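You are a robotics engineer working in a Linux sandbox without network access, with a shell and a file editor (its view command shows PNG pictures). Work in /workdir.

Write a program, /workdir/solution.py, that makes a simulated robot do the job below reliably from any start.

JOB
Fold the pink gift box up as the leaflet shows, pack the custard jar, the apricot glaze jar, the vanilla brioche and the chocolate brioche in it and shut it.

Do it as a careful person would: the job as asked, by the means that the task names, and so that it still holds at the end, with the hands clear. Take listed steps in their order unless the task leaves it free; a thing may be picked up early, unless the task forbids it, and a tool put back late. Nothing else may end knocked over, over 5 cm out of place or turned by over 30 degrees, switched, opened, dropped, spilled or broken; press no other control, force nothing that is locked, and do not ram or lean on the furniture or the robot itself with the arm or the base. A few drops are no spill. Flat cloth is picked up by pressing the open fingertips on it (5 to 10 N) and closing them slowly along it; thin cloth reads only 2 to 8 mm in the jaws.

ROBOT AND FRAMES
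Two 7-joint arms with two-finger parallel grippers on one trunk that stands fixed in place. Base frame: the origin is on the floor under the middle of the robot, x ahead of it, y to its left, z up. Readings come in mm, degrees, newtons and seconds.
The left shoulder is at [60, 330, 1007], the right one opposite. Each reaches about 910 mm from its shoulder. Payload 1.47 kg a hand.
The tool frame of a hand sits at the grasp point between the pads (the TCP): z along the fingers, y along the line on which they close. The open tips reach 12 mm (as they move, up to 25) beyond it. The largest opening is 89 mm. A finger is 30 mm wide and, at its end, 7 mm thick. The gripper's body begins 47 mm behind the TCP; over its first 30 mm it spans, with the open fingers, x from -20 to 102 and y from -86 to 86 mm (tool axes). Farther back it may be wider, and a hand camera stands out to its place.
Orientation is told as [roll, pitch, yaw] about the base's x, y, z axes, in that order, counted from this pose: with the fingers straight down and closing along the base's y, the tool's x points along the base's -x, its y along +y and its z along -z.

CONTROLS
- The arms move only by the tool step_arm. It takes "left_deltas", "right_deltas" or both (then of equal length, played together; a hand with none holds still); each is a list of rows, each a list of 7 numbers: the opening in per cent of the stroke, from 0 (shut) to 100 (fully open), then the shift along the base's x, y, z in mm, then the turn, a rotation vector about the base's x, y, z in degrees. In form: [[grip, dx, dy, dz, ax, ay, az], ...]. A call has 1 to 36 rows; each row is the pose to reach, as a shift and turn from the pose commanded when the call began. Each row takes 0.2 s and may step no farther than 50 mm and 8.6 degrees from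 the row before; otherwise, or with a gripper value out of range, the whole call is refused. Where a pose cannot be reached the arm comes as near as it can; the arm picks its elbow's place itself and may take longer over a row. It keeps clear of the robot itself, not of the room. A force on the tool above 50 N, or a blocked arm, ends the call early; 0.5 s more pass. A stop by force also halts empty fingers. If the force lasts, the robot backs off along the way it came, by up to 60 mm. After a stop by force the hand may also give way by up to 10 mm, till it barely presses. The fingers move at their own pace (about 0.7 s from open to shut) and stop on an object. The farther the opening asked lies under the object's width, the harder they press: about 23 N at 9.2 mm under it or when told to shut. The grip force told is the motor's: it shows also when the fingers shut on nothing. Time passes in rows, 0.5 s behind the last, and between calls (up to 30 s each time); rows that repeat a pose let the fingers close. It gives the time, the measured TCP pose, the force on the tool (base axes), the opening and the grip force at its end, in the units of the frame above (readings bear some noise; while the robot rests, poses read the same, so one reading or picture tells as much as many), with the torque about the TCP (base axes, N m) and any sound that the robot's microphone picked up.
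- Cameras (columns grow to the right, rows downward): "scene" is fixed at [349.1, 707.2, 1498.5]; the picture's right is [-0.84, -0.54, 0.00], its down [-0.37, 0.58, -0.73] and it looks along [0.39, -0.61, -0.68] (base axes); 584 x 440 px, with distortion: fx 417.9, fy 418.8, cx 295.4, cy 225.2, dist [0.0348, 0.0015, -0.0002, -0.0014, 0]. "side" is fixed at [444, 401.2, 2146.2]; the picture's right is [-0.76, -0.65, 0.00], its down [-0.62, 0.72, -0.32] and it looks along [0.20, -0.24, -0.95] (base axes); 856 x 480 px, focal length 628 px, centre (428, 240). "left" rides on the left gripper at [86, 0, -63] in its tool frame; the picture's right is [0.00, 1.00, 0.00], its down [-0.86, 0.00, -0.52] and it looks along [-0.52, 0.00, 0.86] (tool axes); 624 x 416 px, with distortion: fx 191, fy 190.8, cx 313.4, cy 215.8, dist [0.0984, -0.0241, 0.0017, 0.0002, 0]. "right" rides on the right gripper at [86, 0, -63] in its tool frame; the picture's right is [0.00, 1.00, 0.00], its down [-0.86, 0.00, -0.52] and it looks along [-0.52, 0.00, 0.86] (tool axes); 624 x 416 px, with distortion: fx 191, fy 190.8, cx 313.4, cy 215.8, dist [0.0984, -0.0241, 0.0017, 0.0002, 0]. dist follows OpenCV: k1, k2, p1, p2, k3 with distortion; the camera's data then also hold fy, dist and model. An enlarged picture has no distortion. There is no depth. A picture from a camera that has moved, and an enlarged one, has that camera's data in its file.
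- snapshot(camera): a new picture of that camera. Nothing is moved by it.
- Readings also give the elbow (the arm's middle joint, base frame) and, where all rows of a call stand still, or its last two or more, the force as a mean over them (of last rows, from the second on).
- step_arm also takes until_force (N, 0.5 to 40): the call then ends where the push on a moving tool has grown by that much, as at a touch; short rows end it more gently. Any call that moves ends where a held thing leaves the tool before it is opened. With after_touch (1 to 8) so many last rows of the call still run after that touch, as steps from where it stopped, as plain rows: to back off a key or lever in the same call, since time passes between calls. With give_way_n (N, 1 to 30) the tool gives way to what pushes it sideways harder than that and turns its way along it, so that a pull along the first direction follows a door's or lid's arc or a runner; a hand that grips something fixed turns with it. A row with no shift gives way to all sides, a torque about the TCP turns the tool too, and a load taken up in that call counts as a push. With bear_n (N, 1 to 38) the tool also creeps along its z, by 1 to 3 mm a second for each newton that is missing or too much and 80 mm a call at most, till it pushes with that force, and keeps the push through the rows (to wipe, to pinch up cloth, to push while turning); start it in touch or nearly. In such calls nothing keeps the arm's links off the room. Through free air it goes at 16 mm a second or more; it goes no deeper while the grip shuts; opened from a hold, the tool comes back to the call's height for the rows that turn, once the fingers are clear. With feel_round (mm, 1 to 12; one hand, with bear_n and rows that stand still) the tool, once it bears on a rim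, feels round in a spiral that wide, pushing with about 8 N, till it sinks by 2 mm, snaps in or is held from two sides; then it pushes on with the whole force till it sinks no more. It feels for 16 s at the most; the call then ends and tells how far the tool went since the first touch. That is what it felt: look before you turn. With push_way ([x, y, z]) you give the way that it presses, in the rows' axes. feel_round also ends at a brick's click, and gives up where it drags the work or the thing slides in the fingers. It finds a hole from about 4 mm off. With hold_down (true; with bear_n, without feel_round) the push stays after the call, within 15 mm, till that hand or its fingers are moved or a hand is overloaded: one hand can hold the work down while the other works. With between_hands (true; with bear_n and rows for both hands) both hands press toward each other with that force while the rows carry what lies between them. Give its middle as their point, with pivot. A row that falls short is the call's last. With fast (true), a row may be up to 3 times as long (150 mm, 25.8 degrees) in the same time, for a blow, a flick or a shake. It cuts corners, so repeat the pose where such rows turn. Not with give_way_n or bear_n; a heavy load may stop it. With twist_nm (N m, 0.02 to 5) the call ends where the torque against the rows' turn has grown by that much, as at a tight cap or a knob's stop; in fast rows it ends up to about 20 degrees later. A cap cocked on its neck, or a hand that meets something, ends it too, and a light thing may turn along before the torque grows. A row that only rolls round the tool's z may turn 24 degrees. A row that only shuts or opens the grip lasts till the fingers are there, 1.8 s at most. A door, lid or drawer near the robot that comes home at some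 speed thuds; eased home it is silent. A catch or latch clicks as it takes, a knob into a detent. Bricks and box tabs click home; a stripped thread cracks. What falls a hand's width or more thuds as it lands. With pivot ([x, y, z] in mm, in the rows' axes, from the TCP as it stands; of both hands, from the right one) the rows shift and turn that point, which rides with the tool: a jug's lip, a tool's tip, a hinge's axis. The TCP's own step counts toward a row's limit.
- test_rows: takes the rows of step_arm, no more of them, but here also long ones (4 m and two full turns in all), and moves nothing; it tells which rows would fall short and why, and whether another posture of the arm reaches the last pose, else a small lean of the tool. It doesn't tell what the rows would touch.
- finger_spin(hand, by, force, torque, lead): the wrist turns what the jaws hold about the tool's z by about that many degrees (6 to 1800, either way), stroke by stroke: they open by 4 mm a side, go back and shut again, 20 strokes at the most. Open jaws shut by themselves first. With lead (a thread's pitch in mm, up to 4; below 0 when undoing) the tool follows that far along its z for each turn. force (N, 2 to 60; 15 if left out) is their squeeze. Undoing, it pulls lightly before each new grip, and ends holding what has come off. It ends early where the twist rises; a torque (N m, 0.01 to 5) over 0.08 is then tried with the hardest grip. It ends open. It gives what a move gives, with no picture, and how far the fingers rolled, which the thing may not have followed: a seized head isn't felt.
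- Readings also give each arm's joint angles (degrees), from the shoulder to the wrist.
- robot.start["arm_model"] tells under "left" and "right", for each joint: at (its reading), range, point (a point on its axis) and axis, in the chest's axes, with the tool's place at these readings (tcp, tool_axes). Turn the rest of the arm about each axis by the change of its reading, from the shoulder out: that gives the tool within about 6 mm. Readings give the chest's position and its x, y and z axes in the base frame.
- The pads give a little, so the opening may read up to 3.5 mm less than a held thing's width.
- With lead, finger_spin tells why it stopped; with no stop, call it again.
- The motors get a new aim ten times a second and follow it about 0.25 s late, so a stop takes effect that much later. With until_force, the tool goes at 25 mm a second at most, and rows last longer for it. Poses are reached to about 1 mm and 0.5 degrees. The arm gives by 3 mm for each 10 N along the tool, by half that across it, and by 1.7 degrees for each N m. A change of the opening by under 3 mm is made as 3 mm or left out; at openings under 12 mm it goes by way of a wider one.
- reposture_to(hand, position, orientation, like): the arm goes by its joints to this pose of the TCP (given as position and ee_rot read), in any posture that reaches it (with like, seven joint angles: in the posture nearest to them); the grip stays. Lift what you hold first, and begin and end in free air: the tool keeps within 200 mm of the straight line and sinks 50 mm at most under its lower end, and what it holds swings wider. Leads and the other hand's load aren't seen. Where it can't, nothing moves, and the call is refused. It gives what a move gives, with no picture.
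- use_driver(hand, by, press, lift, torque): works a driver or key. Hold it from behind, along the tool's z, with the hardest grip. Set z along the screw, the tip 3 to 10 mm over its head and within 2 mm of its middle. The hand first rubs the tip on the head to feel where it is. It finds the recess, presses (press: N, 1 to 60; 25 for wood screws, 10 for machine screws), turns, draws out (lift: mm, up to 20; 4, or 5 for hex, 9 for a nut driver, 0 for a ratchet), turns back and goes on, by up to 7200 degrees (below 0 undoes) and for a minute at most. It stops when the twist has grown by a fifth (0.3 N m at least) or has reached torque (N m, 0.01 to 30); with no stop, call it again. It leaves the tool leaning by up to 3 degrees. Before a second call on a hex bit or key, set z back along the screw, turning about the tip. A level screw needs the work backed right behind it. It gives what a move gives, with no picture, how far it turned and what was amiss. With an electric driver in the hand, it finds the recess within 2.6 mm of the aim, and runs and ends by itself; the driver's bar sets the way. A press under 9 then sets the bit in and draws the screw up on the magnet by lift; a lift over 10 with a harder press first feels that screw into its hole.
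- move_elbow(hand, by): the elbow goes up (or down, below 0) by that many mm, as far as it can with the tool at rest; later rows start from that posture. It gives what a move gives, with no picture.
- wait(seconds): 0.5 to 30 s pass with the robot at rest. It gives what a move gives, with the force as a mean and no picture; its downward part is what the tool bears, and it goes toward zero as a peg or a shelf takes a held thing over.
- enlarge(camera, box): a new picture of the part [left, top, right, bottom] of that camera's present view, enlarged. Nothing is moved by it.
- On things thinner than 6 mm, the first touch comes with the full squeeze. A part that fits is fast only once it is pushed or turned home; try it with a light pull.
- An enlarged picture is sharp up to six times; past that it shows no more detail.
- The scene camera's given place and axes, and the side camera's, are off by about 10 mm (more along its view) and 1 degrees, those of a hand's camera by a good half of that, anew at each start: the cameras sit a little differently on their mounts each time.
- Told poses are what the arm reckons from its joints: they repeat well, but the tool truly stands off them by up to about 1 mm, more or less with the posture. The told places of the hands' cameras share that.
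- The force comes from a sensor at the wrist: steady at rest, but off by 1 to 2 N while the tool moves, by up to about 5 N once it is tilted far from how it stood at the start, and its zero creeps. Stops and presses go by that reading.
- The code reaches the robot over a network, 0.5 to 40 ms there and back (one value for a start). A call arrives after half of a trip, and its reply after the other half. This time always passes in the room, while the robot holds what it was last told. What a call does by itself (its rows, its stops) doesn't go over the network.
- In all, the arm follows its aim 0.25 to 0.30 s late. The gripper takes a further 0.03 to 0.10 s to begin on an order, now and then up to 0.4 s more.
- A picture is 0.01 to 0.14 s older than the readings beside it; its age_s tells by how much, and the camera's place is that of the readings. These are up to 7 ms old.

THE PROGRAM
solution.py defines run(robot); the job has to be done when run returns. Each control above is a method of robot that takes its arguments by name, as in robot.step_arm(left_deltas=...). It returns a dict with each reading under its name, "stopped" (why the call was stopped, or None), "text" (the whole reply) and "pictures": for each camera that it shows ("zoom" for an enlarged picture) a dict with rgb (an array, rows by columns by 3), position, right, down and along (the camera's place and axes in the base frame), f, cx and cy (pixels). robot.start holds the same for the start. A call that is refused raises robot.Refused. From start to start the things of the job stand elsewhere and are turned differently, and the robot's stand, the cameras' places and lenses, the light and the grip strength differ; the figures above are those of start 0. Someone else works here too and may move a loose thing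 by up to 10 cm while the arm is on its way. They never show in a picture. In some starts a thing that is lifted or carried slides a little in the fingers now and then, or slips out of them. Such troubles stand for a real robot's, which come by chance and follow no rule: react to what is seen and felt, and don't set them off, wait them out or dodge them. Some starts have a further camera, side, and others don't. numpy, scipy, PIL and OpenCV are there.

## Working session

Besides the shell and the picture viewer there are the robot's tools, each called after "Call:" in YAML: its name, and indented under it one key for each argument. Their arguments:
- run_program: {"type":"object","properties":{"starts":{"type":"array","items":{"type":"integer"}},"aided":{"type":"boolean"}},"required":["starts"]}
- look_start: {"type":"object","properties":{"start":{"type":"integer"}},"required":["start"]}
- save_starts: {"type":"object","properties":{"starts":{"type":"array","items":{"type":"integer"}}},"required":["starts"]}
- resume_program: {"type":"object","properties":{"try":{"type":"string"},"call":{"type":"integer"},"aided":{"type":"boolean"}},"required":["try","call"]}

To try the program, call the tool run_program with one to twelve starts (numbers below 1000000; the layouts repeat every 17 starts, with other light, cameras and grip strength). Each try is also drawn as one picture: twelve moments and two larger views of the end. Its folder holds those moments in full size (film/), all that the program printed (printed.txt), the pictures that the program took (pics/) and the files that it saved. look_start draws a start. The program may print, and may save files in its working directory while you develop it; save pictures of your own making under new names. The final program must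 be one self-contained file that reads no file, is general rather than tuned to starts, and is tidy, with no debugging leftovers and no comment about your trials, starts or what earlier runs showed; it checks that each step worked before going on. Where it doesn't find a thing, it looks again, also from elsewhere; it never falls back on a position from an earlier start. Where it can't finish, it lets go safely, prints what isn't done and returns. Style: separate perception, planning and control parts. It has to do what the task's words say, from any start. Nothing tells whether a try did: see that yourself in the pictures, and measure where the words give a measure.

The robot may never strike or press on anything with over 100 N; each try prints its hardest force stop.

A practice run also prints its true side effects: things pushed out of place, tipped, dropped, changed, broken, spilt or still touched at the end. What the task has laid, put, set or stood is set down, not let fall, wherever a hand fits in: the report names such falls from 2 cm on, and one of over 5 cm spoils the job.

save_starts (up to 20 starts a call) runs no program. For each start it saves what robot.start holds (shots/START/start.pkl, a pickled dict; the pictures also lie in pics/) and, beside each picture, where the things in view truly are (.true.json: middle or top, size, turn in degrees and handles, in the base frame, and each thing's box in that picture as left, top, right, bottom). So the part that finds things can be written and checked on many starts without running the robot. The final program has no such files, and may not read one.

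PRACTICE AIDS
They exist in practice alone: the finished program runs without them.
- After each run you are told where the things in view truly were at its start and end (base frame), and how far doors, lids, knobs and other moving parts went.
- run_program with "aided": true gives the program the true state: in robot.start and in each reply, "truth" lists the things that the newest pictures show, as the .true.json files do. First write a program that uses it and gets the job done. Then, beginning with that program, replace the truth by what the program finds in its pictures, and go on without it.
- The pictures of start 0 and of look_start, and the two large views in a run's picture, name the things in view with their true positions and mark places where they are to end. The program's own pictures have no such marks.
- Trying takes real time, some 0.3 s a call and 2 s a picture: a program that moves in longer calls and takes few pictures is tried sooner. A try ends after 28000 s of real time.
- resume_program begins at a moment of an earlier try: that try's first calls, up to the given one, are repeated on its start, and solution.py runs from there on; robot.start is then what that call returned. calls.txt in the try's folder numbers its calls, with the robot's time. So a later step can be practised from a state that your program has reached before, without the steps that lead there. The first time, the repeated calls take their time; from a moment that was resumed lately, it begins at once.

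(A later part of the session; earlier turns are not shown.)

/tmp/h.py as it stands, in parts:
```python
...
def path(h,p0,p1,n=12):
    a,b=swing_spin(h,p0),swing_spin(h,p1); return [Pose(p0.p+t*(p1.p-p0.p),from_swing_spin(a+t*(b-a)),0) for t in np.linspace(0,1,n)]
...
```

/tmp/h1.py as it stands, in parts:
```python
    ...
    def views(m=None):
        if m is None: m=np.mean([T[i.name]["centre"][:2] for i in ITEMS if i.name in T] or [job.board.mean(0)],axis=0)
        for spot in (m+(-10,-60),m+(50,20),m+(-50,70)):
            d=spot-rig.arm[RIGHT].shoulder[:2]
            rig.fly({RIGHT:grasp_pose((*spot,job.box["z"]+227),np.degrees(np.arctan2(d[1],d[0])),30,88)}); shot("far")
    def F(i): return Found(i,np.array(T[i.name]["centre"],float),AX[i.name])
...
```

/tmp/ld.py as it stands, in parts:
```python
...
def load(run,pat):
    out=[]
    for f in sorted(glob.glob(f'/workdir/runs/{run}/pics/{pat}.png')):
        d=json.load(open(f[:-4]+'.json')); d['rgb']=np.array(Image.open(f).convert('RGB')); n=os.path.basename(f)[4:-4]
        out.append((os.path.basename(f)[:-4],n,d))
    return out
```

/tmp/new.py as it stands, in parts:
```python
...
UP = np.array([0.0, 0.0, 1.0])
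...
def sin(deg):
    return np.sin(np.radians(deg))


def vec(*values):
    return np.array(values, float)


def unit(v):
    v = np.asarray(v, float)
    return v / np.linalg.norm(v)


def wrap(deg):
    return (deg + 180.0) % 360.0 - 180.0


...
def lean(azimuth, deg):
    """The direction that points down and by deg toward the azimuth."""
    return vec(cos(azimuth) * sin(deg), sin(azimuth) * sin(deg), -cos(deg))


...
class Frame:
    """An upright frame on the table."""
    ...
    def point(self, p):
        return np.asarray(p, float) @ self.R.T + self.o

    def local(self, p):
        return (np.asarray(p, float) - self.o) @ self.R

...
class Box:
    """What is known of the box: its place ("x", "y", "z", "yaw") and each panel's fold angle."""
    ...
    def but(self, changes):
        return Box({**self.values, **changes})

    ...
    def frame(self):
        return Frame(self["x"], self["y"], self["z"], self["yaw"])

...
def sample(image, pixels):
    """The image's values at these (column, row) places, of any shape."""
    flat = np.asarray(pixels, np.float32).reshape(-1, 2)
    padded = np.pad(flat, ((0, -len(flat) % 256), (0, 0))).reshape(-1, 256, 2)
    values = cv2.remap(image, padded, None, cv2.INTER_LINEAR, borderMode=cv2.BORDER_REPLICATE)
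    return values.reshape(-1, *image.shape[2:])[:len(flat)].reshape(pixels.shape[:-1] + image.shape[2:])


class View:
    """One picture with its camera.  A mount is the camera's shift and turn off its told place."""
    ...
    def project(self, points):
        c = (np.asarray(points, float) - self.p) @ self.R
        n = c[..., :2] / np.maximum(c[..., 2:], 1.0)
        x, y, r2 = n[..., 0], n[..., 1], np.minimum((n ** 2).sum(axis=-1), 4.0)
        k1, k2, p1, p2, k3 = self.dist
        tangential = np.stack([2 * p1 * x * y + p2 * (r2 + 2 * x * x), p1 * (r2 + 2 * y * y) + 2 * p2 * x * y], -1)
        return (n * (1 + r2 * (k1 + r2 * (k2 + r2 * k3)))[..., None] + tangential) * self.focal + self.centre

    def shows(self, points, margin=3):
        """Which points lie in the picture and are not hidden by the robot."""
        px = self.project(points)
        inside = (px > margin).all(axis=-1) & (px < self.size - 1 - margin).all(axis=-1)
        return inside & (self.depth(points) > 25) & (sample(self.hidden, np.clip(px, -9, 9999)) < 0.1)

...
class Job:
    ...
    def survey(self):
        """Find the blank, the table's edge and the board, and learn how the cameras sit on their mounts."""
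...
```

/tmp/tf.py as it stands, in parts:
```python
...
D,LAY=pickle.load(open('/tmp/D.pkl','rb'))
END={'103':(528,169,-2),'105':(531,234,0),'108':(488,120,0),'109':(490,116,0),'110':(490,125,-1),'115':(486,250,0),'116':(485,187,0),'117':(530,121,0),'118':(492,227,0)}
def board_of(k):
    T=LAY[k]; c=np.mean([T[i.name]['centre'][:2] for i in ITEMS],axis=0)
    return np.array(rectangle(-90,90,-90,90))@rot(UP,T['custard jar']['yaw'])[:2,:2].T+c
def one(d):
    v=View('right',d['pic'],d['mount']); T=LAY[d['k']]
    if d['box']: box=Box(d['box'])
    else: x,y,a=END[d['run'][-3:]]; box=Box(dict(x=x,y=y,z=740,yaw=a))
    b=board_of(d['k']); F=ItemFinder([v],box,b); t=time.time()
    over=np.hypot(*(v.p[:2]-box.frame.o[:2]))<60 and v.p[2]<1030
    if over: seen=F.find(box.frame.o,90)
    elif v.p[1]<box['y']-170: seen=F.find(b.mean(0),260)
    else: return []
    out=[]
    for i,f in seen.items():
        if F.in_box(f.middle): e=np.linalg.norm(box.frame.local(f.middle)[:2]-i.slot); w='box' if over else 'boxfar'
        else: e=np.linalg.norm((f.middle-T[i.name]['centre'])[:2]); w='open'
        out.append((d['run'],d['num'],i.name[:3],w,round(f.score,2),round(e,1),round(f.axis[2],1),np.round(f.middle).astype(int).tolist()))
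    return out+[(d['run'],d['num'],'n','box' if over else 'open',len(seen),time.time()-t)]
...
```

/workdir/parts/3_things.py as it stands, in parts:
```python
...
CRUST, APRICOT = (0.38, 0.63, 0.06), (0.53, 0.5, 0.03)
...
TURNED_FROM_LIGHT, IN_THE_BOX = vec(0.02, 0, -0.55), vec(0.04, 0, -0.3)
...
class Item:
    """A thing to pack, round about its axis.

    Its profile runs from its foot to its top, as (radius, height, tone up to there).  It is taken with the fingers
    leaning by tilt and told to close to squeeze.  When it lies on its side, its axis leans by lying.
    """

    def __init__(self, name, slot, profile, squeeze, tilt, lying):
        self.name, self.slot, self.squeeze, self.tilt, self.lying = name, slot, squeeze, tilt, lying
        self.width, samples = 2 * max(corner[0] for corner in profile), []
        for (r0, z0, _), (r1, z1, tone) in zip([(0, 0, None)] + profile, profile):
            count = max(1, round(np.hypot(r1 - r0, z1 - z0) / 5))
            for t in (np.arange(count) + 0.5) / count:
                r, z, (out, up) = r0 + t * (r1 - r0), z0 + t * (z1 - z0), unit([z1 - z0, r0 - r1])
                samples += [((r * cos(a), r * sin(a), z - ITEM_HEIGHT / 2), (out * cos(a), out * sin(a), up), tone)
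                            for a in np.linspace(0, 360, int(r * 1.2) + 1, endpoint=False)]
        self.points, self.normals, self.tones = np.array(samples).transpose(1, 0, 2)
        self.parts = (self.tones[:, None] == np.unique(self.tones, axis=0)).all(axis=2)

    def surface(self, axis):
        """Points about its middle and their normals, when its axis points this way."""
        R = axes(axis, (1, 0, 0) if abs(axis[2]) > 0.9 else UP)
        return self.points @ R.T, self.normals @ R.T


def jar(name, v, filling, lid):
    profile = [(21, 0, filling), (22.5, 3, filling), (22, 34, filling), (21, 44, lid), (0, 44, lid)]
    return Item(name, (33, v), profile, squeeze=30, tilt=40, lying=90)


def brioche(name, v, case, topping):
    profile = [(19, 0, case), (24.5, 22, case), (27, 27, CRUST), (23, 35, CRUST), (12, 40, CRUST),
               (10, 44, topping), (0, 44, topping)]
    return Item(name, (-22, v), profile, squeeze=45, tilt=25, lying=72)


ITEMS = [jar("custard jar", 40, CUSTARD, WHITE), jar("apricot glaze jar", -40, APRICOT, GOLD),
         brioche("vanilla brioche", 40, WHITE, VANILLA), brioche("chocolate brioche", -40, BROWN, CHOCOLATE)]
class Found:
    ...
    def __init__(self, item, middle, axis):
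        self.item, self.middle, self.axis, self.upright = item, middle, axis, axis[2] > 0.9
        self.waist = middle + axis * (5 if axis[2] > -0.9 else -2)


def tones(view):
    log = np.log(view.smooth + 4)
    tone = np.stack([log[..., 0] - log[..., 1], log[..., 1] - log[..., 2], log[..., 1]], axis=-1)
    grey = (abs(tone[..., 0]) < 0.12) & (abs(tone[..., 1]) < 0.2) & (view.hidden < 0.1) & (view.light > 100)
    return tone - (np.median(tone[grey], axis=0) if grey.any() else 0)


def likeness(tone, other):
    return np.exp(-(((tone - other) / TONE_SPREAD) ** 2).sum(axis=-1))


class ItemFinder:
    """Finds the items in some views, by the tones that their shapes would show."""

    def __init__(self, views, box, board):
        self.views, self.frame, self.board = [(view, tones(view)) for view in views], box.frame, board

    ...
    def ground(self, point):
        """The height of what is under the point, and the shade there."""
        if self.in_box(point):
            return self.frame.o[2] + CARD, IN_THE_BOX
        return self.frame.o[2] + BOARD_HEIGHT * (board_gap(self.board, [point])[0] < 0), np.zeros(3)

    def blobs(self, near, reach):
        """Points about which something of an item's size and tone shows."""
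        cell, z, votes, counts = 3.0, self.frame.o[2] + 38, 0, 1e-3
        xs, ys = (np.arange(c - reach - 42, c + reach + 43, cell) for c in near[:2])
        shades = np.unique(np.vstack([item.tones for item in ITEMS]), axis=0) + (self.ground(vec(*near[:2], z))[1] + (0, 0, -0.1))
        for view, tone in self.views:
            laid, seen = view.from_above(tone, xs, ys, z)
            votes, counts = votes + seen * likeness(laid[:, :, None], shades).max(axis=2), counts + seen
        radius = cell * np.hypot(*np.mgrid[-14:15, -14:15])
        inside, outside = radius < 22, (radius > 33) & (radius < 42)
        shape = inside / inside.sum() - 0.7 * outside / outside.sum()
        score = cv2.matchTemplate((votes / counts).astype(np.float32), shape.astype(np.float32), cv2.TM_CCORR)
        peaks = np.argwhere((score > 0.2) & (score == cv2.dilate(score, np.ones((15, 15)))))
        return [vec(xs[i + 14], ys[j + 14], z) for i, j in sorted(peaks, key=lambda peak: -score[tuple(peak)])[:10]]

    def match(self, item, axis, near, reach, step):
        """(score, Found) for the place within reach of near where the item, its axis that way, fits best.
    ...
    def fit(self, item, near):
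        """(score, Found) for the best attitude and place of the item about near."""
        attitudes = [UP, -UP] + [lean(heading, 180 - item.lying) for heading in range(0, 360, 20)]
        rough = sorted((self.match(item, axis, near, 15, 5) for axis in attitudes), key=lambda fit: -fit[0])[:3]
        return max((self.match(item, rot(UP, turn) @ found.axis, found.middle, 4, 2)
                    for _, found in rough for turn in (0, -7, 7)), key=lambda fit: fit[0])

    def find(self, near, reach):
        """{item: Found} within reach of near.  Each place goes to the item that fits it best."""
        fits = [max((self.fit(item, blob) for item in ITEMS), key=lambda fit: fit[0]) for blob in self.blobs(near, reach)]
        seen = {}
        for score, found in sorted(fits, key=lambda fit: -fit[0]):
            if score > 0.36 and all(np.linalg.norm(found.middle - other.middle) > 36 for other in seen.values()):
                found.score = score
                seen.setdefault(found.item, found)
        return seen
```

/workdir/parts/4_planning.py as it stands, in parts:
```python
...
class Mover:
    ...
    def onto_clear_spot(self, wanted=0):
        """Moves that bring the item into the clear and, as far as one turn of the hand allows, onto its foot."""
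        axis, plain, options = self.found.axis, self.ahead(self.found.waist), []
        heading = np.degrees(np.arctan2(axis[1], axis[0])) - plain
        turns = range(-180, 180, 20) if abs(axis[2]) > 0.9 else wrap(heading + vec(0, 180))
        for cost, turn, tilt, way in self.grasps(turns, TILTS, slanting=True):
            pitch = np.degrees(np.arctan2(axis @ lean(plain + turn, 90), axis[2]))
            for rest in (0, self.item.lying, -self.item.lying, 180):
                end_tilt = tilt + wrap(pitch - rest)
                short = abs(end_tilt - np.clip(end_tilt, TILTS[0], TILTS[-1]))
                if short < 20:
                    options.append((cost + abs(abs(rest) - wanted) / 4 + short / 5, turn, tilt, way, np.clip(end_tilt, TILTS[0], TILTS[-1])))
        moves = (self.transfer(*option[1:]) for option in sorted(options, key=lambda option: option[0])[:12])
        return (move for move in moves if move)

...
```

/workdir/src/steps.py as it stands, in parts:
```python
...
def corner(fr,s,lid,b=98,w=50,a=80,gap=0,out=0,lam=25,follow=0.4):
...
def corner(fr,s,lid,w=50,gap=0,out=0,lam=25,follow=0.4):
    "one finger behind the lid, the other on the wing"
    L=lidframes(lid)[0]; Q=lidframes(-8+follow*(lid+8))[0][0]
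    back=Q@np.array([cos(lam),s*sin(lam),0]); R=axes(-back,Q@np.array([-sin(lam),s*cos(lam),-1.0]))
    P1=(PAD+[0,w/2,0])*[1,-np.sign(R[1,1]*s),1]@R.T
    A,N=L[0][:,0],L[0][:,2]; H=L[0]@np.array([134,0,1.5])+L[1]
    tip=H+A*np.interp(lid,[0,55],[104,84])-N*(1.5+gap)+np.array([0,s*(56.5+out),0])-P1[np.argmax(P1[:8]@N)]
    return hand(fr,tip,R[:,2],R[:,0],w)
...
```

```bash
cd /workdir && cat parts/[1-7]_*.py > /tmp/new.py && time python3 /tmp/tf.py 2>&1 | cut -c1-200 | head -80
```

```text
open cus 26 score min/5%/med 0.63 0.68 0.88 err med/max 2.8499999999999996 9.0
open apr 45 score min/5%/med 0.36 0.37 0.61 err med/max 3.0 10.5
open van 74 score min/5%/med 0.42 0.53 0.67 err med/max 2.9 8.9
open cho 92 score min/5%/med 0.39 0.45 0.575 err med/max 2.8 10.7
box cus 50 score min/5%/med 0.75 0.76 0.865 err med/max 5.4 11.0
box apr 38 score min/5%/med 0.75 0.79 0.86 err med/max 6.7 11.2
box van 22 score min/5%/med 0.4 0.44 0.56 err med/max 4.9 10.8
box cho 3 score min/5%/med 0.37 0.37 0.37 err med/max 5.8 7.5
('087_start12', 310, 'cus', 'open', np.float64(0.92), np.float64(31.5), np.float64(1.0), [450, -104, 774])
('087_start12', 318, 'cus', 'open', np.float64(0.91), np.float64(30.9), np.float64(1.0), [452, -103, 774])
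('088_start103', 412, 'cho', 'open', np.float64(0.39), np.float64(224.9), np.float64(-1.0), [447, -87, 762])
('088_start103', 416, 'cho', 'open', np.float64(0.37), np.float64(223.9), np.float64(-1.0), [446, -89, 762])
('088_start105', 370, 'van', 'open', np.float64(0.68), np.float64(56.5), np.float64(0.3), [546, -41, 777])
('088_start105', 375, 'van', 'open', np.float64(0.68), np.float64(56.5), np.float64(0.3), [546, -41, 777])
('088_start105', 379, 'van', 'open', np.float64(0.67), np.float64(53.6), np.float64(0.3), [550, -41, 777])
('088_start105', 390, 'van', 'open', np.float64(0.68), np.float64(56.5), np.float64(0.3), [546, -41, 777])
('088_start105', 392, 'van', 'open', np.float64(0.37), np.float64(57.3), np.float64(0.3), [546, -42, 777])
('088_start105', 394, 'van', 'open', np.float64(0.68), np.float64(56.7), np.float64(0.3), [546, -40, 777])
('088_start108', 329, 'van', 'open', np.float64(0.4), np.float64(112.7), np.float64(0.3), [300, -297, 765])
('088_start109', 376, 'van', 'open', np.float64(0.38), np.float64(238.0), np.float64(-1.0), [314, -243, 762])
('088_start115', 310, 'cus', 'box', np.float64(0.75), np.float64(15.3), np.float64(1.0), [534, 287, 765])
('088_start115', 333, 'cus', 'box', np.float64(0.76), np.float64(15.5), np.float64(1.0), [534, 286, 765])
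('088_start115', 355, 'van', 'box', np.float64(0.64), np.float64(13.2), np.float64(1.0), [477, 292, 765])
('088_start115', 377, 'van', 'box', np.float64(0.61), np.float64(13.0), np.float64(1.0), [477, 291, 765])
('088_start115', 377, 'cho', 'box', np.float64(0.39), np.float64(12.0), np.float64(1.0), [476, 210, 765])
('088_start117', 329, 'apr', 'open', np.float64(0.48), np.float64(32.3), np.float64(1.0), [749, -244, 774])
('088_start117', 333, 'apr', 'open', np.float64(0.62), np.float64(35.8), np.float64(1.0), [746, -242, 774])
('088_start117', 371, 'apr', 'box', np.float64(0.87), np.float64(13.0), np.float64(1.0), [563, 94, 765])
087_start12 o4 o4 b0 o4 o3 b1 o3 o2 b2 o2 o1 b3 o1 o1 b3
087_start2 o4 o1 b1 o3 o3 b2 o2 o1 b3 o1 o1 b4
087_start4 o4 o2 b1 o3 o3 b2 o2 o2 b3 o1 o1 b3
087_start5 o4 o2 b1 o3 o2 b2 o2 o2 b3 o1 o1 b3
088_start103 o4 o4 b1 o3 o1 b2 o2 o1 b3 o1 o1 b3 o0 o0 o1 o0 o1
088_start105 o4 o3 b1 o3 o2 b2 o2 o1 b2 o2 o1 o2 o1 b2 o2 o2 o2
088_start108 o4 o4 b1 o3 o2 b2 o2 o2 b3 o1 o1 b4
088_start109 o4 o3 b1 o3 o2 b2 o2 o1 b3 o1 o2 b3
088_start110 o4 o2 b1 o3 o3 b2 o2 o2 b3 o1 o1 b3 o0 o0
088_start115 o4 o2 b1 o3 o3 b2 o2 o2 b3 o1 o1 b4
088_start116 o4 o1 b1 o3 o3 b2 o2 o1 b3 o1 o1 b3
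088_start117 o4 o4 b1 o3 o1 o3 b2 o2 o1 b3 o1 o1 b3
088_start118 o3 o3 b1 o2 o3 o2 o2 b2 o2 o1 b3 o1 o1 b4
time 1.6996502876281738
real	1m36.921s
user	3m11.221s
sys	0m0.701s
```

```bash
cd /workdir && cat > /tmp/tp.py <<'E'
import pickle,sys,numpy as np
sys.path.insert(0,'/tmp'); from new import *
from tf import D,LAY,END,board_of
from multiprocessing import Pool
def one(d):
    v=View('right',d['pic'],d['mount']); T=LAY[d['k']]
    if d['box']: box=Box(d['box'])
    else: x,y,a=END[d['run'][-3:]]; box=Box(dict(x=x,y=y,z=740,yaw=a))
    b=board_of(d['k']); F=ItemFinder([v],box,b); out=[]
    over=np.hypot(*(v.p[:2]-box.frame.o[:2]))<60 and v.p[2]<1030
    if not over and not v.p[1]<box['y']-170: return []
    for it in ITEMS:
        near=box.frame.point((*it.slot,38)) if over else vec(*T[it.name]['centre'][:2],780)
        s,f=F.match(it,UP,near,14,2)
        if s<0.22: continue
        P,N=it.surface(UP); eye=unit(v.p-near); face=(N@eye>0.25)&v.shows(f.middle+P)
        sh=sample(F.views[0][1],v.project(f.middle+P)); shade=F.ground(near)[1]
        res=sh-shade-np.outer(1-N[:,2],TURNED_FROM_LIGHT)
        for j,t in enumerate(np.unique(it.tones,axis=0)):
            m=face&it.parts[:,j]
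            if m.sum()>5: out.append((it.name[:3],'box' if over else 'open',tuple(t),np.median(res[m],axis=0),(N@eye)[m].sum()/(N@eye)[face].sum(),likeness(res[m],t).mean(),s,d['run'],d['num']))
    return out
if __name__=='__main__':
    R=sum(Pool(2).map(one,[d for d in D if d['run'][:3] in('087','088') and not (d['run'][-3:] in('103','105','110') and d['num']>(417 if '103' in d['run'] else 395))],4),[])
    np.set_printoptions(precision=2,suppress=True)
    for key in sorted({r[:3] for r in R}):
        g=[r for r in R if r[:3]==key]; a=np.array([r[3] for r in g])
        print(key[0],key[1],np.array(key[2]),len(g),'med',np.median(a,0),'sd',a.std(0),'share %.2f like %.2f score %.2f'%tuple(np.median([r[4:7] for r in g],0)))
    print([(r[7],r[8],round(r[6],2)) for r in R if r[0]=='cho' and r[1]=='box'][::3])
    print([(r[7],r[8],round(r[6],2)) for r in R if r[0]=='apr' and r[1]=='open' and r[6]<0.5][::2])
E
time python3 /tmp/tp.py 2>&1 | sed 's/np.float64//g'
```

```text
apr box [0.23 0.7  0.18] 39 med [0.23 0.71 0.18] sd [0.01 0.02 0.04] share 1.00 like 0.75 score 0.85
apr open [0.23 0.7  0.18] 49 med [0.22 0.72 0.18] sd [0.01 0.07 0.09] share 1.00 like 0.74 score 0.59
apr open [0.53 0.5  0.03] 24 med [0.27 0.35 0.35] sd [0.07 0.1  0.09] share 0.17 like 0.02 score 0.48
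cho box [ 0.29  0.15 -0.68] 10 med [ 0.37  0.34 -0.51] sd [0.03 0.06 0.09] share 0.36 like 0.29 score 0.34
cho box [0.38 0.63 0.06] 10 med [ 0.41  0.63 -0.02] sd [0.02 0.04 0.05] share 0.64 like 0.52 score 0.34
cho open [ 0.27  0.13 -0.45] 15 med [ 0.31  0.38 -0.27] sd [0.04 0.09 0.25] share 0.14 like 0.11 score 0.36
cho open [ 0.29  0.15 -0.68] 92 med [ 0.33  0.27 -0.52] sd [0.05 0.1  0.17] share 0.24 like 0.31 score 0.57
cho open [0.38 0.63 0.06] 107 med [0.37 0.61 0.1 ] sd [0.01 0.03 0.06] share 0.76 like 0.63 score 0.56
cus box [0.03 0.05 0.5 ] 52 med [0.02 0.03 0.61] sd [0.01 0.02 0.05] share 1.00 like 0.77 score 0.85
cus open [0.03 0.05 0.5 ] 26 med [0.03 0.05 0.51] sd [0.01 0.01 0.09] share 1.00 like 0.87 score 0.88
cus open [0.13 0.56 0.42] 7 med [0.21 0.52 0.52] sd [0.02 0.03 0.04] share 0.13 like 0.38 score 0.75
van box [0.17 0.72 0.46] 24 med [0.19 0.71 0.52] sd [0.01 0.03 0.06] share 0.35 like 0.64 score 0.57
van box [0.38 0.63 0.06] 24 med [0.39 0.65 0.  ] sd [0.02 0.03 0.06] share 0.65 like 0.61 score 0.57
van open [0.03 0.05 0.5 ] 5 med [0.15 0.26 0.34] sd [0.04 0.06 0.1 ] share 0.15 like 0.13 score 0.41
van open [0.17 0.72 0.46] 74 med [0.19 0.72 0.49] sd [0.02 0.08 0.07] share 0.24 like 0.68 score 0.67
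van open [0.38 0.63 0.06] 77 med [0.35 0.61 0.13] sd [0.01 0.02 0.05] share 0.76 like 0.62 score 0.66
[('087_start12', 401, (0.33)), ('087_start2', 408, (0.38)), ('087_start5', 396, (0.33)), ('088_start108', 410, (0.37)), ('088_start115', 377, (0.39)), ('088_start116', 397, (0.3)), ('088_start118', 400, (0.46))]
[('087_start12', 296, (0.42)), ('087_start12', 318, (0.39)), ('087_start2', 322, (0.48)), ('087_start2', 345, (0.47)), ('088_start103', 320, (0.36)), ('088_start105', 307, (0.37)), ('088_start108', 329, (0.4)), ('088_start109', 305, (0.23)), ('088_start117', 306, (0.36)), ('088_start118', 309, (0.24)), ('088_start118', 313, (0.36)), ('088_start118', 332, (0.24)), ('088_start118', 336, (0.29))]
real	0m5.739s
user	0m9.624s
sys	0m1.360s
```

```bash
cd /workdir && cat > /tmp/cr.py <<'E'
import pickle,sys,numpy as np
sys.path.insert(0,'/tmp'); from new import *
from tf import D,LAY,END,board_of
want=[('087_start12',401,3),('087_start5',396,3),('088_start116',397,3),('088_start118',400,3),('088_start109',305,1),('088_start118',309,1),('088_start118',332,1),('088_start103',320,1)]
ims=[]
for run,num,k in want:
    d=[d for d in D if d['run']==run and d['num']==num][0]; it=ITEMS[k]
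    v=View('right',d['pic'],d['mount']); T=LAY[d['k']]
    if d['box']: box=Box(d['box'])
    else: x,y,a=END[d['run'][-3:]]; box=Box(dict(x=x,y=y,z=740,yaw=a))
    near=box.frame.point((*it.slot,38)) if k==3 else vec(*T[it.name]['centre'][:2],780)
    px=v.project(near).astype(int); im=np.pad(v.rgb,((60,60),(60,60),(0,0)))[px[1]:px[1]+120,px[0]:px[0]+120]
    ims.append(cv2.resize(im.astype(np.uint8),(300,300),interpolation=cv2.INTER_CUBIC))
cv2.imwrite('view/s.png',np.vstack([np.hstack(ims[:4]),np.hstack(ims[4:])])[...,::-1])
E
python3 /tmp/cr.py
```

```text
(no output)
```

View /workdir/view/s.png

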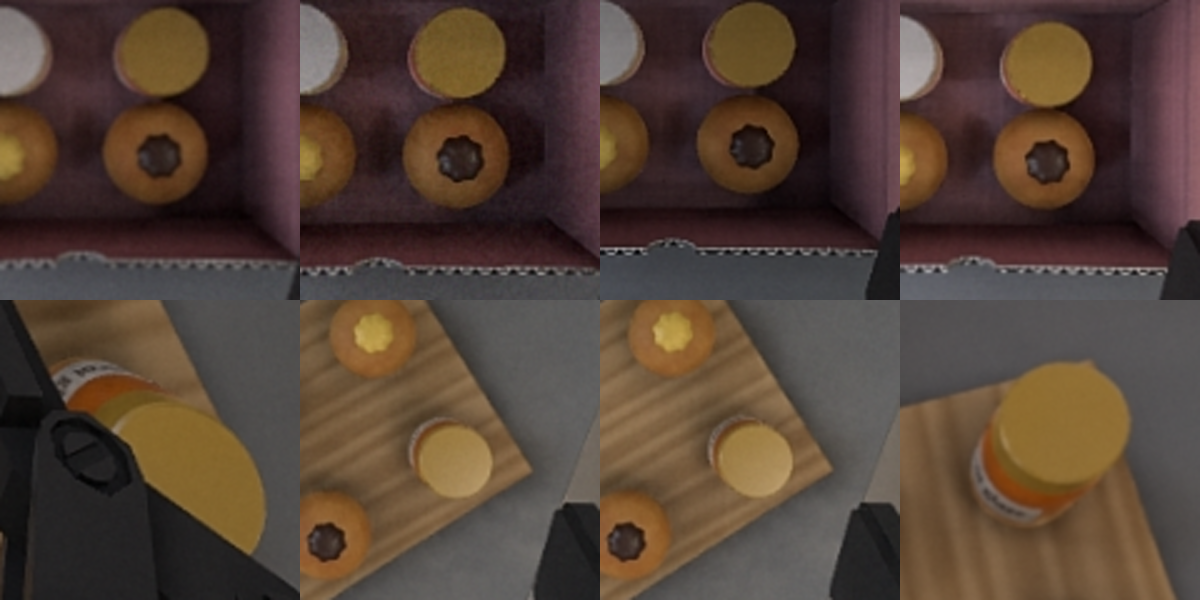

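```bash
cd /workdir && ls runs | tail -12; cat /tmp/h1.py | head -90; cat /tmp/crops.py
```

```text
088_start110
088_start115
088_start116
088_start117
088_start118
089_start110
090_start103
091_start105
092_start103
092_start15
093_start13
093_start8

import pickle, traceback
def run(robot):
    job=Job(robot); rig=job.rig; job.survey(); rig.fly({LEFT:PARK[LEFT]})
    pickle.dump(dict(mounts=rig.mounts,box=job.box.values,table=(*job.table.o,job.table.yaw),board=job.board),open("survey.pkl","wb"))
    AX={i.name:UP for i in ITEMS}; T={}; log=[]
    def shot(tag):
        r=robot.snapshot(camera="right")
        for t in r["truth"]: T[t["name"]]=t
        log.append((tag,{k:(np.array(v) if k=="rgb" else v) for k,v in r["pictures"]["right"].items()},[t for t in r["truth"] if t["name"] in AX],dict(AX)))
    def views(m=None):
        if m is None: m=np.mean([T[i.name]["centre"][:2] for i in ITEMS if i.name in T] or [job.board.mean(0)],axis=0)
        for spot in (m+(-10,-60),m+(50,20),m+(-50,70)):
            d=spot-rig.arm[RIGHT].shoulder[:2]
            rig.fly({RIGHT:grasp_pose((*spot,job.box["z"]+227),np.degrees(np.arctan2(d[1],d[0])),30,88)}); shot("far")
    def F(i): return Found(i,np.array(T[i.name]["centre"],float),AX[i.name])
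    views()
    try:
      for wanted in (90,180,0,0):
        for item in ITEMS:
            f=F(item); mv=Mover(rig.arm[RIGHT],job.table,job.board,job.box,f,[F(o) for o in ITEMS if o is not item])
            for k,move in enumerate(mv.onto_clear_spot(wanted if wanted!=90 else item.lying)):
                down=[move.grasp.shifted(80*move.way+45*UP)]+[move.grasp.shifted(d*move.way) for d in (80,0)]
                try: rig.prepare(RIGHT,down+move.onward); break
                except OutOfReach: pass
            else: print("no move",item.name); continue
            rig.go({RIGHT:down[1]}); shot("near")
            rig.go({RIGHT:move.grasp.shifted(45*move.way)}); met=rig.feel(RIGHT,-45*move.way,4); rig.grip({RIGHT:item.squeeze})
            g=(rig.readings["right_opening"],rig.readings["right_gripper_force"])
            rig.go({RIGHT:rig.aim[RIGHT].shifted(8*UP)},mm=4,carrying=True); rig.go({RIGHT:move.onward},mm=28,carrying=True)
            d=rig.feel(RIGHT,-28*UP,2); rig.grip({RIGHT:move.away[0].w}); rig.go({RIGHT:move.away[1:]})
            a=move.onward[-1].R@move.grasp.R.T@f.axis; tl=np.degrees(np.arccos(a[2])); hd=np.degrees(np.arctan2(a[1],a[0]))
            rig.shift(RIGHT,90*UP); e=move.away[0].p; rig.fly({RIGHT:grasp_pose((*e[:2],job.box["z"]+227),mv.ahead(e),30,88)}); shot("skip"); t=T[item.name]
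            if 5<t["tilt"]<175: hd=min((t["yaw"]+90,t["yaw"]-90),key=lambda h:abs(wrap(h-hd))) if abs(wrap(2*(t["yaw"]+90-hd)))<60 else hd
            AX[item.name]=lean(hd,180-t["tilt"]); shot("over")
            tt=lambda q:round(np.degrees(np.arctan2(q.R[2,0],-q.R[2,2])))
            print(item.name[:5],"opt",k,"tilt",tt(move.grasp),tt(move.onward[-1]),"way%.1f"%move.way[2],met,g,d and round(d),"exp %.0f/%.0f"%(tl,hd),"true",t["tilt"],t["yaw"],np.round(t["centre"]-move.away[0].backed(-13).p).astype(int))
        views()
    except Exception: traceback.print_exc()
    pickle.dump(log,open("log.pkl","wb"))
import pickle,sys,numpy as np
sys.path.insert(0,'.')
from solution import *
from PIL import Image,ImageDraw
out=[]
for r in sys.argv[1:]:
    L=pickle.load(open(f'runs/{r}/log.pkl','rb')); S=pickle.load(open(f'runs/{r}/survey.pkl','rb'))
    for k,(tag,pic,tr,ax) in enumerate(L):
        v=View("right",pic,S['mounts']['right'])
        for t in tr:
            c=np.array(t['centre'],float); d=np.linalg.norm(c-v.p)
            if tag!="skip" and (t['tilt']>5) and d<330 and v.shows(c[None])[0]:
                x,y=v.project(c); h=45*191/v.depth(c)
                im=Image.fromarray(np.asarray(pic['rgb'],np.uint8)).crop((int(x-h),int(y-h),int(x+h),int(y+h))).resize((190,190),Image.BICUBIC).point(lambda v:int(255*(v/255)**0.8))
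                ImageDraw.Draw(im).text((2,2),f"{r[-3:]} {k} {t['name'][:5]} {t['tilt']}",fill=(255,255,0)); out.append(im)
print(len(out)); out=out[::max(1,len(out)//32)][:40]
m=Image.new('RGB',(190*8,190*((len(out)+7)//8)))
for i,im in enumerate(out): m.paste(im,(i%8*190,i//8*190))
m.save('view/s.png')
```

```bash
cd /workdir && python3 /tmp/crops.py 092_start103 092_start15 093_start13 093_start8
```

```text
104
```

View /workdir/view/s.png

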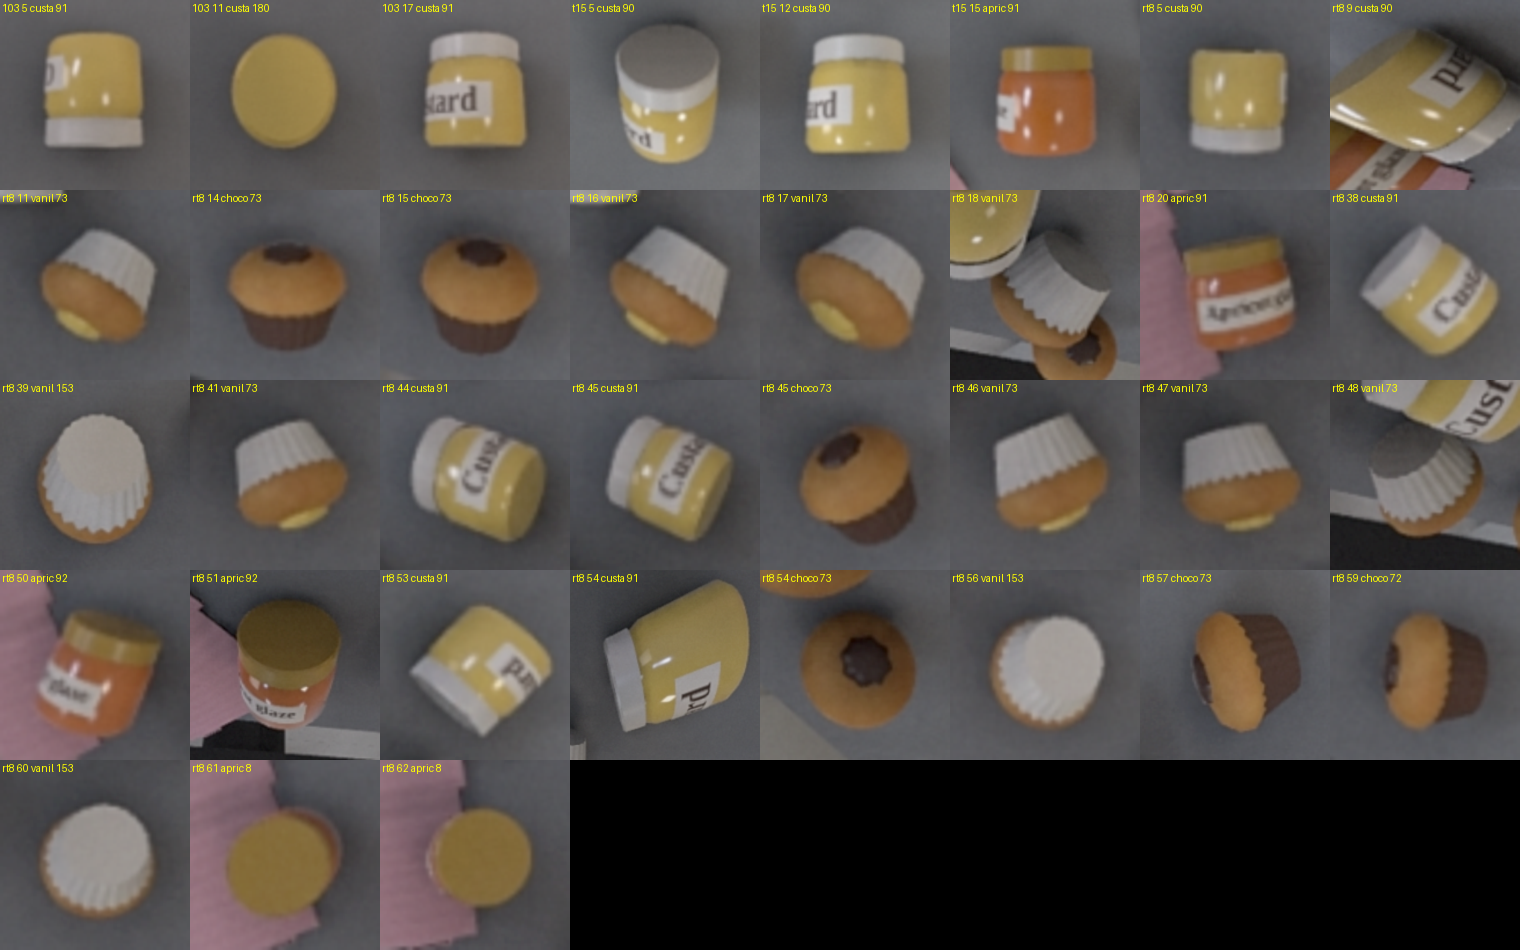

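```bash
cd /workdir && python3 - <<'E'
import re
p='parts/3_things.py'; s=open(p).read()
s=s.replace('''    Its profile runs from its foot to its top, as (radius, height, tone up to there).  It is taken with the fingers
    leaning by tilt and told to close to squeeze.  When it lies on its side, its axis leans by lying.
    """

    def __init__(self, name, slot, profile, squeeze, tilt, lying):
        self.name, self.slot, self.squeeze, self.tilt, self.lying = name, slot, squeeze, tilt, lying
        self.width, samples = 2 * max(corner[0] for corner in profile), []
        for (r0, z0, _), (r1, z1, tone) in zip([(0, 0, None)] + profile, profile):
            count = max(1, round(np.hypot(r1 - r0, z1 - z0) / 5))
''','''    Its profile runs from its foot to its top, as (radius, height, tone up to there if there is one).  It is taken
    with the fingers leaning by tilt and told to close to squeeze.  It can rest with its axis leaning by rests.
    """

    def __init__(self, name, slot, profile, squeeze, tilt, rests):
        self.name, self.slot, self.squeeze, self.tilt, self.rests = name, slot, squeeze, tilt, rests
        self.width, samples = 2 * max(corner[0] for corner in profile), []
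        for (r0, z0, _), (r1, z1, tone) in zip([(0, 0, None)] + profile, profile):
            count = round(np.hypot(r1 - r0, z1 - z0) / 5) if tone else 0
''')
s=s.replace('''    profile = [(21, 0, filling), (22.5, 3, filling), (22, 34, filling), (21, 44, lid), (0, 44, lid)]
    return Item(name, (33, v), profile, squeeze=30, tilt=40, lying=90)''','''    profile = [(22, 0, filling), (22.5, 10, filling), (22.5, 24, None), (22, 34, filling), (21, 44, lid), (0, 44, lid)]
    return Item(name, (33, v), profile, squeeze=30, tilt=40, rests=(0, 90, 180))''')
s=s.replace('''    profile = [(19, 0, case), (24.5, 22, case), (27, 27, CRUST), (23, 35, CRUST), (12, 40, CRUST),
               (10, 44, topping), (0, 44, topping)]
    return Item(name, (-22, v), profile, squeeze=45, tilt=25, lying=72)''','''    profile = [(18, 0, case), (24.5, 22, case), (27, 27, CRUST), (23, 35, CRUST), (13, 40, CRUST),
               (9, 43, None), (0, 44, topping)]
    return Item(name, (-22, v), profile, squeeze=45, tilt=25, rests=(0, 72, 153, 180))''')
s=s.replace("self.waist = middle + axis * (5 if axis[2] > -0.9 else -2)","self.waist = middle + axis * (5 if axis[2] > -0.7 else -2)")
s=s.replace('''    def __init__(self, views, box, board):
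        self.views, self.frame, self.board = [(view, tones(view)) for view in views], box.frame, board''','''    def __init__(self, views, table, board, box):
        self.views = [(view, tones(view)) for view in views]
        self.table, self.board, self.frame = table, board, box.frame''')
s=s.replace('''        return [vec(xs[i + 14], ys[j + 14], z) for i, j in sorted(peaks, key=lambda peak: -score[tuple(peak)])[:10]]''','''        points = [vec(xs[i + 14], ys[j + 14], z) for i, j in sorted(peaks, key=lambda peak: -score[tuple(peak)])]
        return [point for point in points if self.table.local(point)[0] > 0][:8]''')
s=s.replace('''        attitudes = [UP, -UP] + [lean(heading, 180 - item.lying) for heading in range(0, 360, 20)]
''','''        attitudes = [lean(heading, 180 - rest) for rest in item.rests
                     for heading in np.linspace(0, 360, 1 + int(18 * sin(rest)), endpoint=False)]
''')
s=s.replace("if score > 0.36 and","if score > 0.2 and")
open(p,'w').write(s)
p='parts/4_planning.py'; s=open(p).read()
s=s.replace("for rest in (0, self.item.lying, -self.item.lying, 180):","for rest in {k * rest for rest in self.item.rests for k in (1, -1)}:")
open(p,'w').write(s)
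for p in('/tmp/tf.py','/tmp/tp.py'):
    s=open(p).read().replace("ItemFinder([v],box,b)","ItemFinder([v],Frame(box['x']-118,0,740,0),b,box)").replace("round(f.score,2),round(e,1),round(f.axis[2],1)","round(float(f.score),2),round(float(e),1),round(float(f.axis[2]),1)"); open(p,'w').write(s)
E
cat > /tmp/tl.py <<'E'
import pickle,sys,numpy as np,time
sys.path.insert(0,'/tmp'); from new import *
from multiprocessing import Pool
J=[]
for r in '092_start103 092_start15 093_start13 093_start8'.split():
    L=pickle.load(open(f'/workdir/runs/{r}/log.pkl','rb')); S=pickle.load(open(f'/workdir/runs/{r}/survey.pkl','rb'))
    J+=[(r,k,l,S) for k,l in enumerate(L) if l[0]!='skip']
def one(j):
    r,k,(tag,pic,tr,ax),S=j; v=View('right',pic,S['mounts']['right']); box=Box(S['box'])
    tr=[t for t in tr if v.shows(np.array([t['centre']],float),25)[0] and np.linalg.norm(t['centre']-v.p)<420]
    if not tr: return []
    c=v.p+v.R[:,2]*(v.p[2]-760)/-v.R[2,2]
    seen=ItemFinder([v],Frame(*S['table']),S['board'],box.but({'x':2000})).find(c,220); out=[]
    allt={t['name']:t for t in j[2][2]}
    for i in ITEMS:
        f=seen.get(i); t=allt.get(i.name)
        if f is None:
            if t in tr and abs(t['centre']-c)[:2].max()<200: out.append((r[-3:],k,tag,i.name[:3],'miss',t['tilt']))
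        elif t is None: out.append((r[-3:],k,tag,i.name[:3],'ghost',round(float(f.score),2),round(float(f.axis[2]),1)))
        else:
            tl=np.degrees(np.arccos(f.axis[2])); hd=np.degrees(np.arctan2(f.axis[1],f.axis[0]))
            out.append((r[-3:],k,tag,i.name[:3],'hit',round(float(f.score),2),round(float(np.linalg.norm((f.middle-t['centre'])[:2]))),t['tilt'],round(tl),round(abs(wrap(2*(hd-90-t['yaw'])))/2) if 30<t['tilt']<120 else 0))
    return out
if __name__=='__main__':
    R=sum(Pool(2).map(one,J,2),[]); pickle.dump(R,open('/tmp/RL.pkl','wb'))
    H=[r for r in R if r[4]=='hit']; good=[r for r in H if r[6]<14 and abs(r[7]-r[8])<30 and r[9]<20]
    for n in('cus','apr','van','cho'):
        for lo,hi in((0,30),(30,120),(120,181)):
            g=np.array([r[5:] for r in good if r[3]==n and lo<=r[7]<hi])
            if len(g): print(n,lo,len(g),'score',np.percentile(g[:,0],[0,10,50]).round(2),'err',np.percentile(g[:,1],[50,100]),'hd',np.percentile(g[:,4],[50,100]))
    for r in R:
        if r not in good: print(*r)
E
cat parts/[1-7]_*.py > /tmp/new.py && python3 /tmp/tp.py 2>&1 | sed 's/np.float64//g' | cut -c1-400; time python3 /tmp/tl.py | head -90
```

```text
apr box [0.23 0.7  0.18] 39 med [0.23 0.71 0.18] sd [0.01 0.02 0.04] share 1.00 like 0.75 score 0.85
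apr open [0.23 0.7  0.18] 49 med [0.22 0.72 0.18] sd [0.01 0.07 0.09] share 0.95 like 0.74 score 0.64
apr open [0.53 0.5  0.03] 27 med [0.36 0.54 0.28] sd [0.09 0.16 0.11] share 0.10 like 0.02 score 0.53
cho box [ 0.29  0.15 -0.68] 10 med [ 0.28  0.17 -0.68] sd [0.02 0.02 0.06] share 0.25 like 0.55 score 0.38
cho box [0.38 0.63 0.06] 10 med [ 0.42  0.63 -0.02] sd [0.02 0.04 0.06] share 0.75 like 0.50 score 0.38
cho open [ 0.27  0.13 -0.45] 14 med [ 0.33  0.35 -0.43] sd [0.06 0.13 0.25] share 0.08 like 0.14 score 0.35
cho open [ 0.29  0.15 -0.68] 91 med [ 0.27  0.14 -0.69] sd [0.03 0.03 0.14] share 0.16 like 0.61 score 0.64
cho open [0.38 0.63 0.06] 109 med [0.37 0.62 0.11] sd [0.01 0.04 0.06] share 0.84 like 0.63 score 0.63
cus box [0.03 0.05 0.5 ] 52 med [0.02 0.03 0.61] sd [0.01 0.02 0.05] share 1.00 like 0.77 score 0.85
cus open [0.03 0.05 0.5 ] 27 med [0.03 0.05 0.5 ] sd [0.01 0.01 0.09] share 1.00 like 0.86 score 0.87
cus open [0.13 0.56 0.42] 9 med [0.17 0.47 0.55] sd [0.02 0.08 0.04] share 0.06 like 0.42 score 0.80
van box [0.17 0.72 0.46] 24 med [0.16 0.71 0.54] sd [0.01 0.02 0.07] share 0.24 like 0.81 score 0.56
van box [0.38 0.63 0.06] 24 med [0.39 0.66 0.  ] sd [0.02 0.03 0.06] share 0.76 like 0.63 score 0.56
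van open [0.03 0.05 0.5 ] 5 med [0.13 0.23 0.4 ] sd [0.05 0.07 0.12] share 0.07 like 0.20 score 0.45
van open [0.17 0.72 0.46] 73 med [0.17 0.72 0.49] sd [0.01 0.03 0.07] share 0.16 like 0.89 score 0.68
van open [0.38 0.63 0.06] 78 med [0.35 0.61 0.14] sd [0.01 0.02 0.05] share 0.84 like 0.62 score 0.68
[('087_start12', 401, (0.37)), ('087_start2', 408, (0.42)), ('087_start5', 396, (0.33)), ('088_start108', 410, (0.4)), ('088_start115', 377, (0.47)), ('088_start116', 397, (0.3)), ('088_start118', 400, (0.54))]
[('087_start12', 318, (0.45)), ('088_start103', 320, (0.45)), ('088_start105', 307, (0.46)), ('088_start109', 305, (0.28)), ('088_start117', 306, (0.43)), ('088_start118', 309, (0.25)), ('088_start118', 313, (0.45)), ('088_start118', 332, (0.26)), ('088_start118', 336, (0.34))]
cus 0 23 score [0.4  0.52 0.65] err [ 2. 11.] hd [0. 0.]
cus 30 37 score [0.34 0.43 0.68] err [2. 7.] hd [ 1. 13.]
cus 120 4 score [0.39 0.4  0.46] err [2.5 4. ] hd [0. 0.]
apr 0 38 score [0.34 0.43 0.67] err [1.5 5. ] hd [0. 0.]
apr 30 24 score [0.3  0.33 0.41] err [2. 5.] hd [ 1. 11.]
van 0 39 score [0.25 0.46 0.62] err [2. 6.] hd [0. 0.]
van 30 15 score [0.45 0.5  0.66] err [1. 5.] hd [12. 18.]
van 120 1 score [0.57 0.57 0.57] err [1. 1.] hd [0. 0.]
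cho 0 42 score [0.3  0.47 0.6 ] err [ 2.5 10. ] hd [0. 0.]
cho 30 10 score [0.52 0.53 0.54] err [2.5 4. ] hd [ 9.5 15. ]
cho 120 2 score [0.57 0.57 0.58] err [3.5 4. ] hd [0. 0.]
103 1 far van hit 0.22 218 0 153 0
103 7 far cus hit 0.21 361 91 0 37
103 7 far van hit 0.23 221 0 153 0
103 11 near cus miss 180
103 11 near apr hit 0.63 236 0 0 0
103 13 far cus hit 0.21 361 180 0 0
103 13 far van hit 0.22 222 0 153 0
103 15 near cus hit 0.42 13 180 90 0
103 19 far van hit 0.23 221 0 153 0
t15 5 near van hit 0.25 346 0 153 0
t15 6 near cus hit 0.21 465 90 90 16
t15 8 near van hit 0.28 356 0 153 0
t15 14 near apr miss 91
t15 14 near van hit 0.25 344 0 153 0
t15 47 near van hit 0.64 6 72 72 38
t15 47 near cho hit 0.21 1 73 72 68
t15 49 far van hit 0.21 102 72 153 4
t13 2 far van hit 0.28 270 0 153 0
t13 6 near van hit 0.31 318 0 72 0
rt8 3 near apr miss 0
rt8 6 near van hit 0.26 386 0 153 0
rt8 12 near van hit 0.25 525 73 153 85
rt8 17 far cho miss 73
rt8 18 near cho miss 73
rt8 21 near apr hit 0.33 86 91 0 38
rt8 39 near cus hit 0.9 104 91 0 89
rt8 39 near van miss 153
rt8 42 near van hit 0.36 65 73 153 55
rt8 48 near van hit 0.49 8 73 72 25
rt8 48 near cho hit 0.31 44 73 72 85
rt8 51 near van hit 0.31 64 73 72 52
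rt8 51 near cho hit 0.47 14 73 72 21
rt8 54 near cho miss 73
rt8 56 over cus hit 0.9 78 91 0 1
rt8 56 over van miss 153
rt8 59 over cus hit 0.74 80 91 0 1
rt8 59 over van miss 153
rt8 59 over cho hit 0.47 1 72 72 53
rt8 60 far cus hit 0.91 78 91 0 1
rt8 60 far van miss 153
rt8 60 far cho hit 0.48 1 72 72 46
rt8 61 far van hit 0.3 217 153 153 0
rt8 61 far cho hit 0.5 2 72 72 53
rt8 62 far van miss 153
real	1m2.223s
user	2m0.319s
sys	0m0.749s
```

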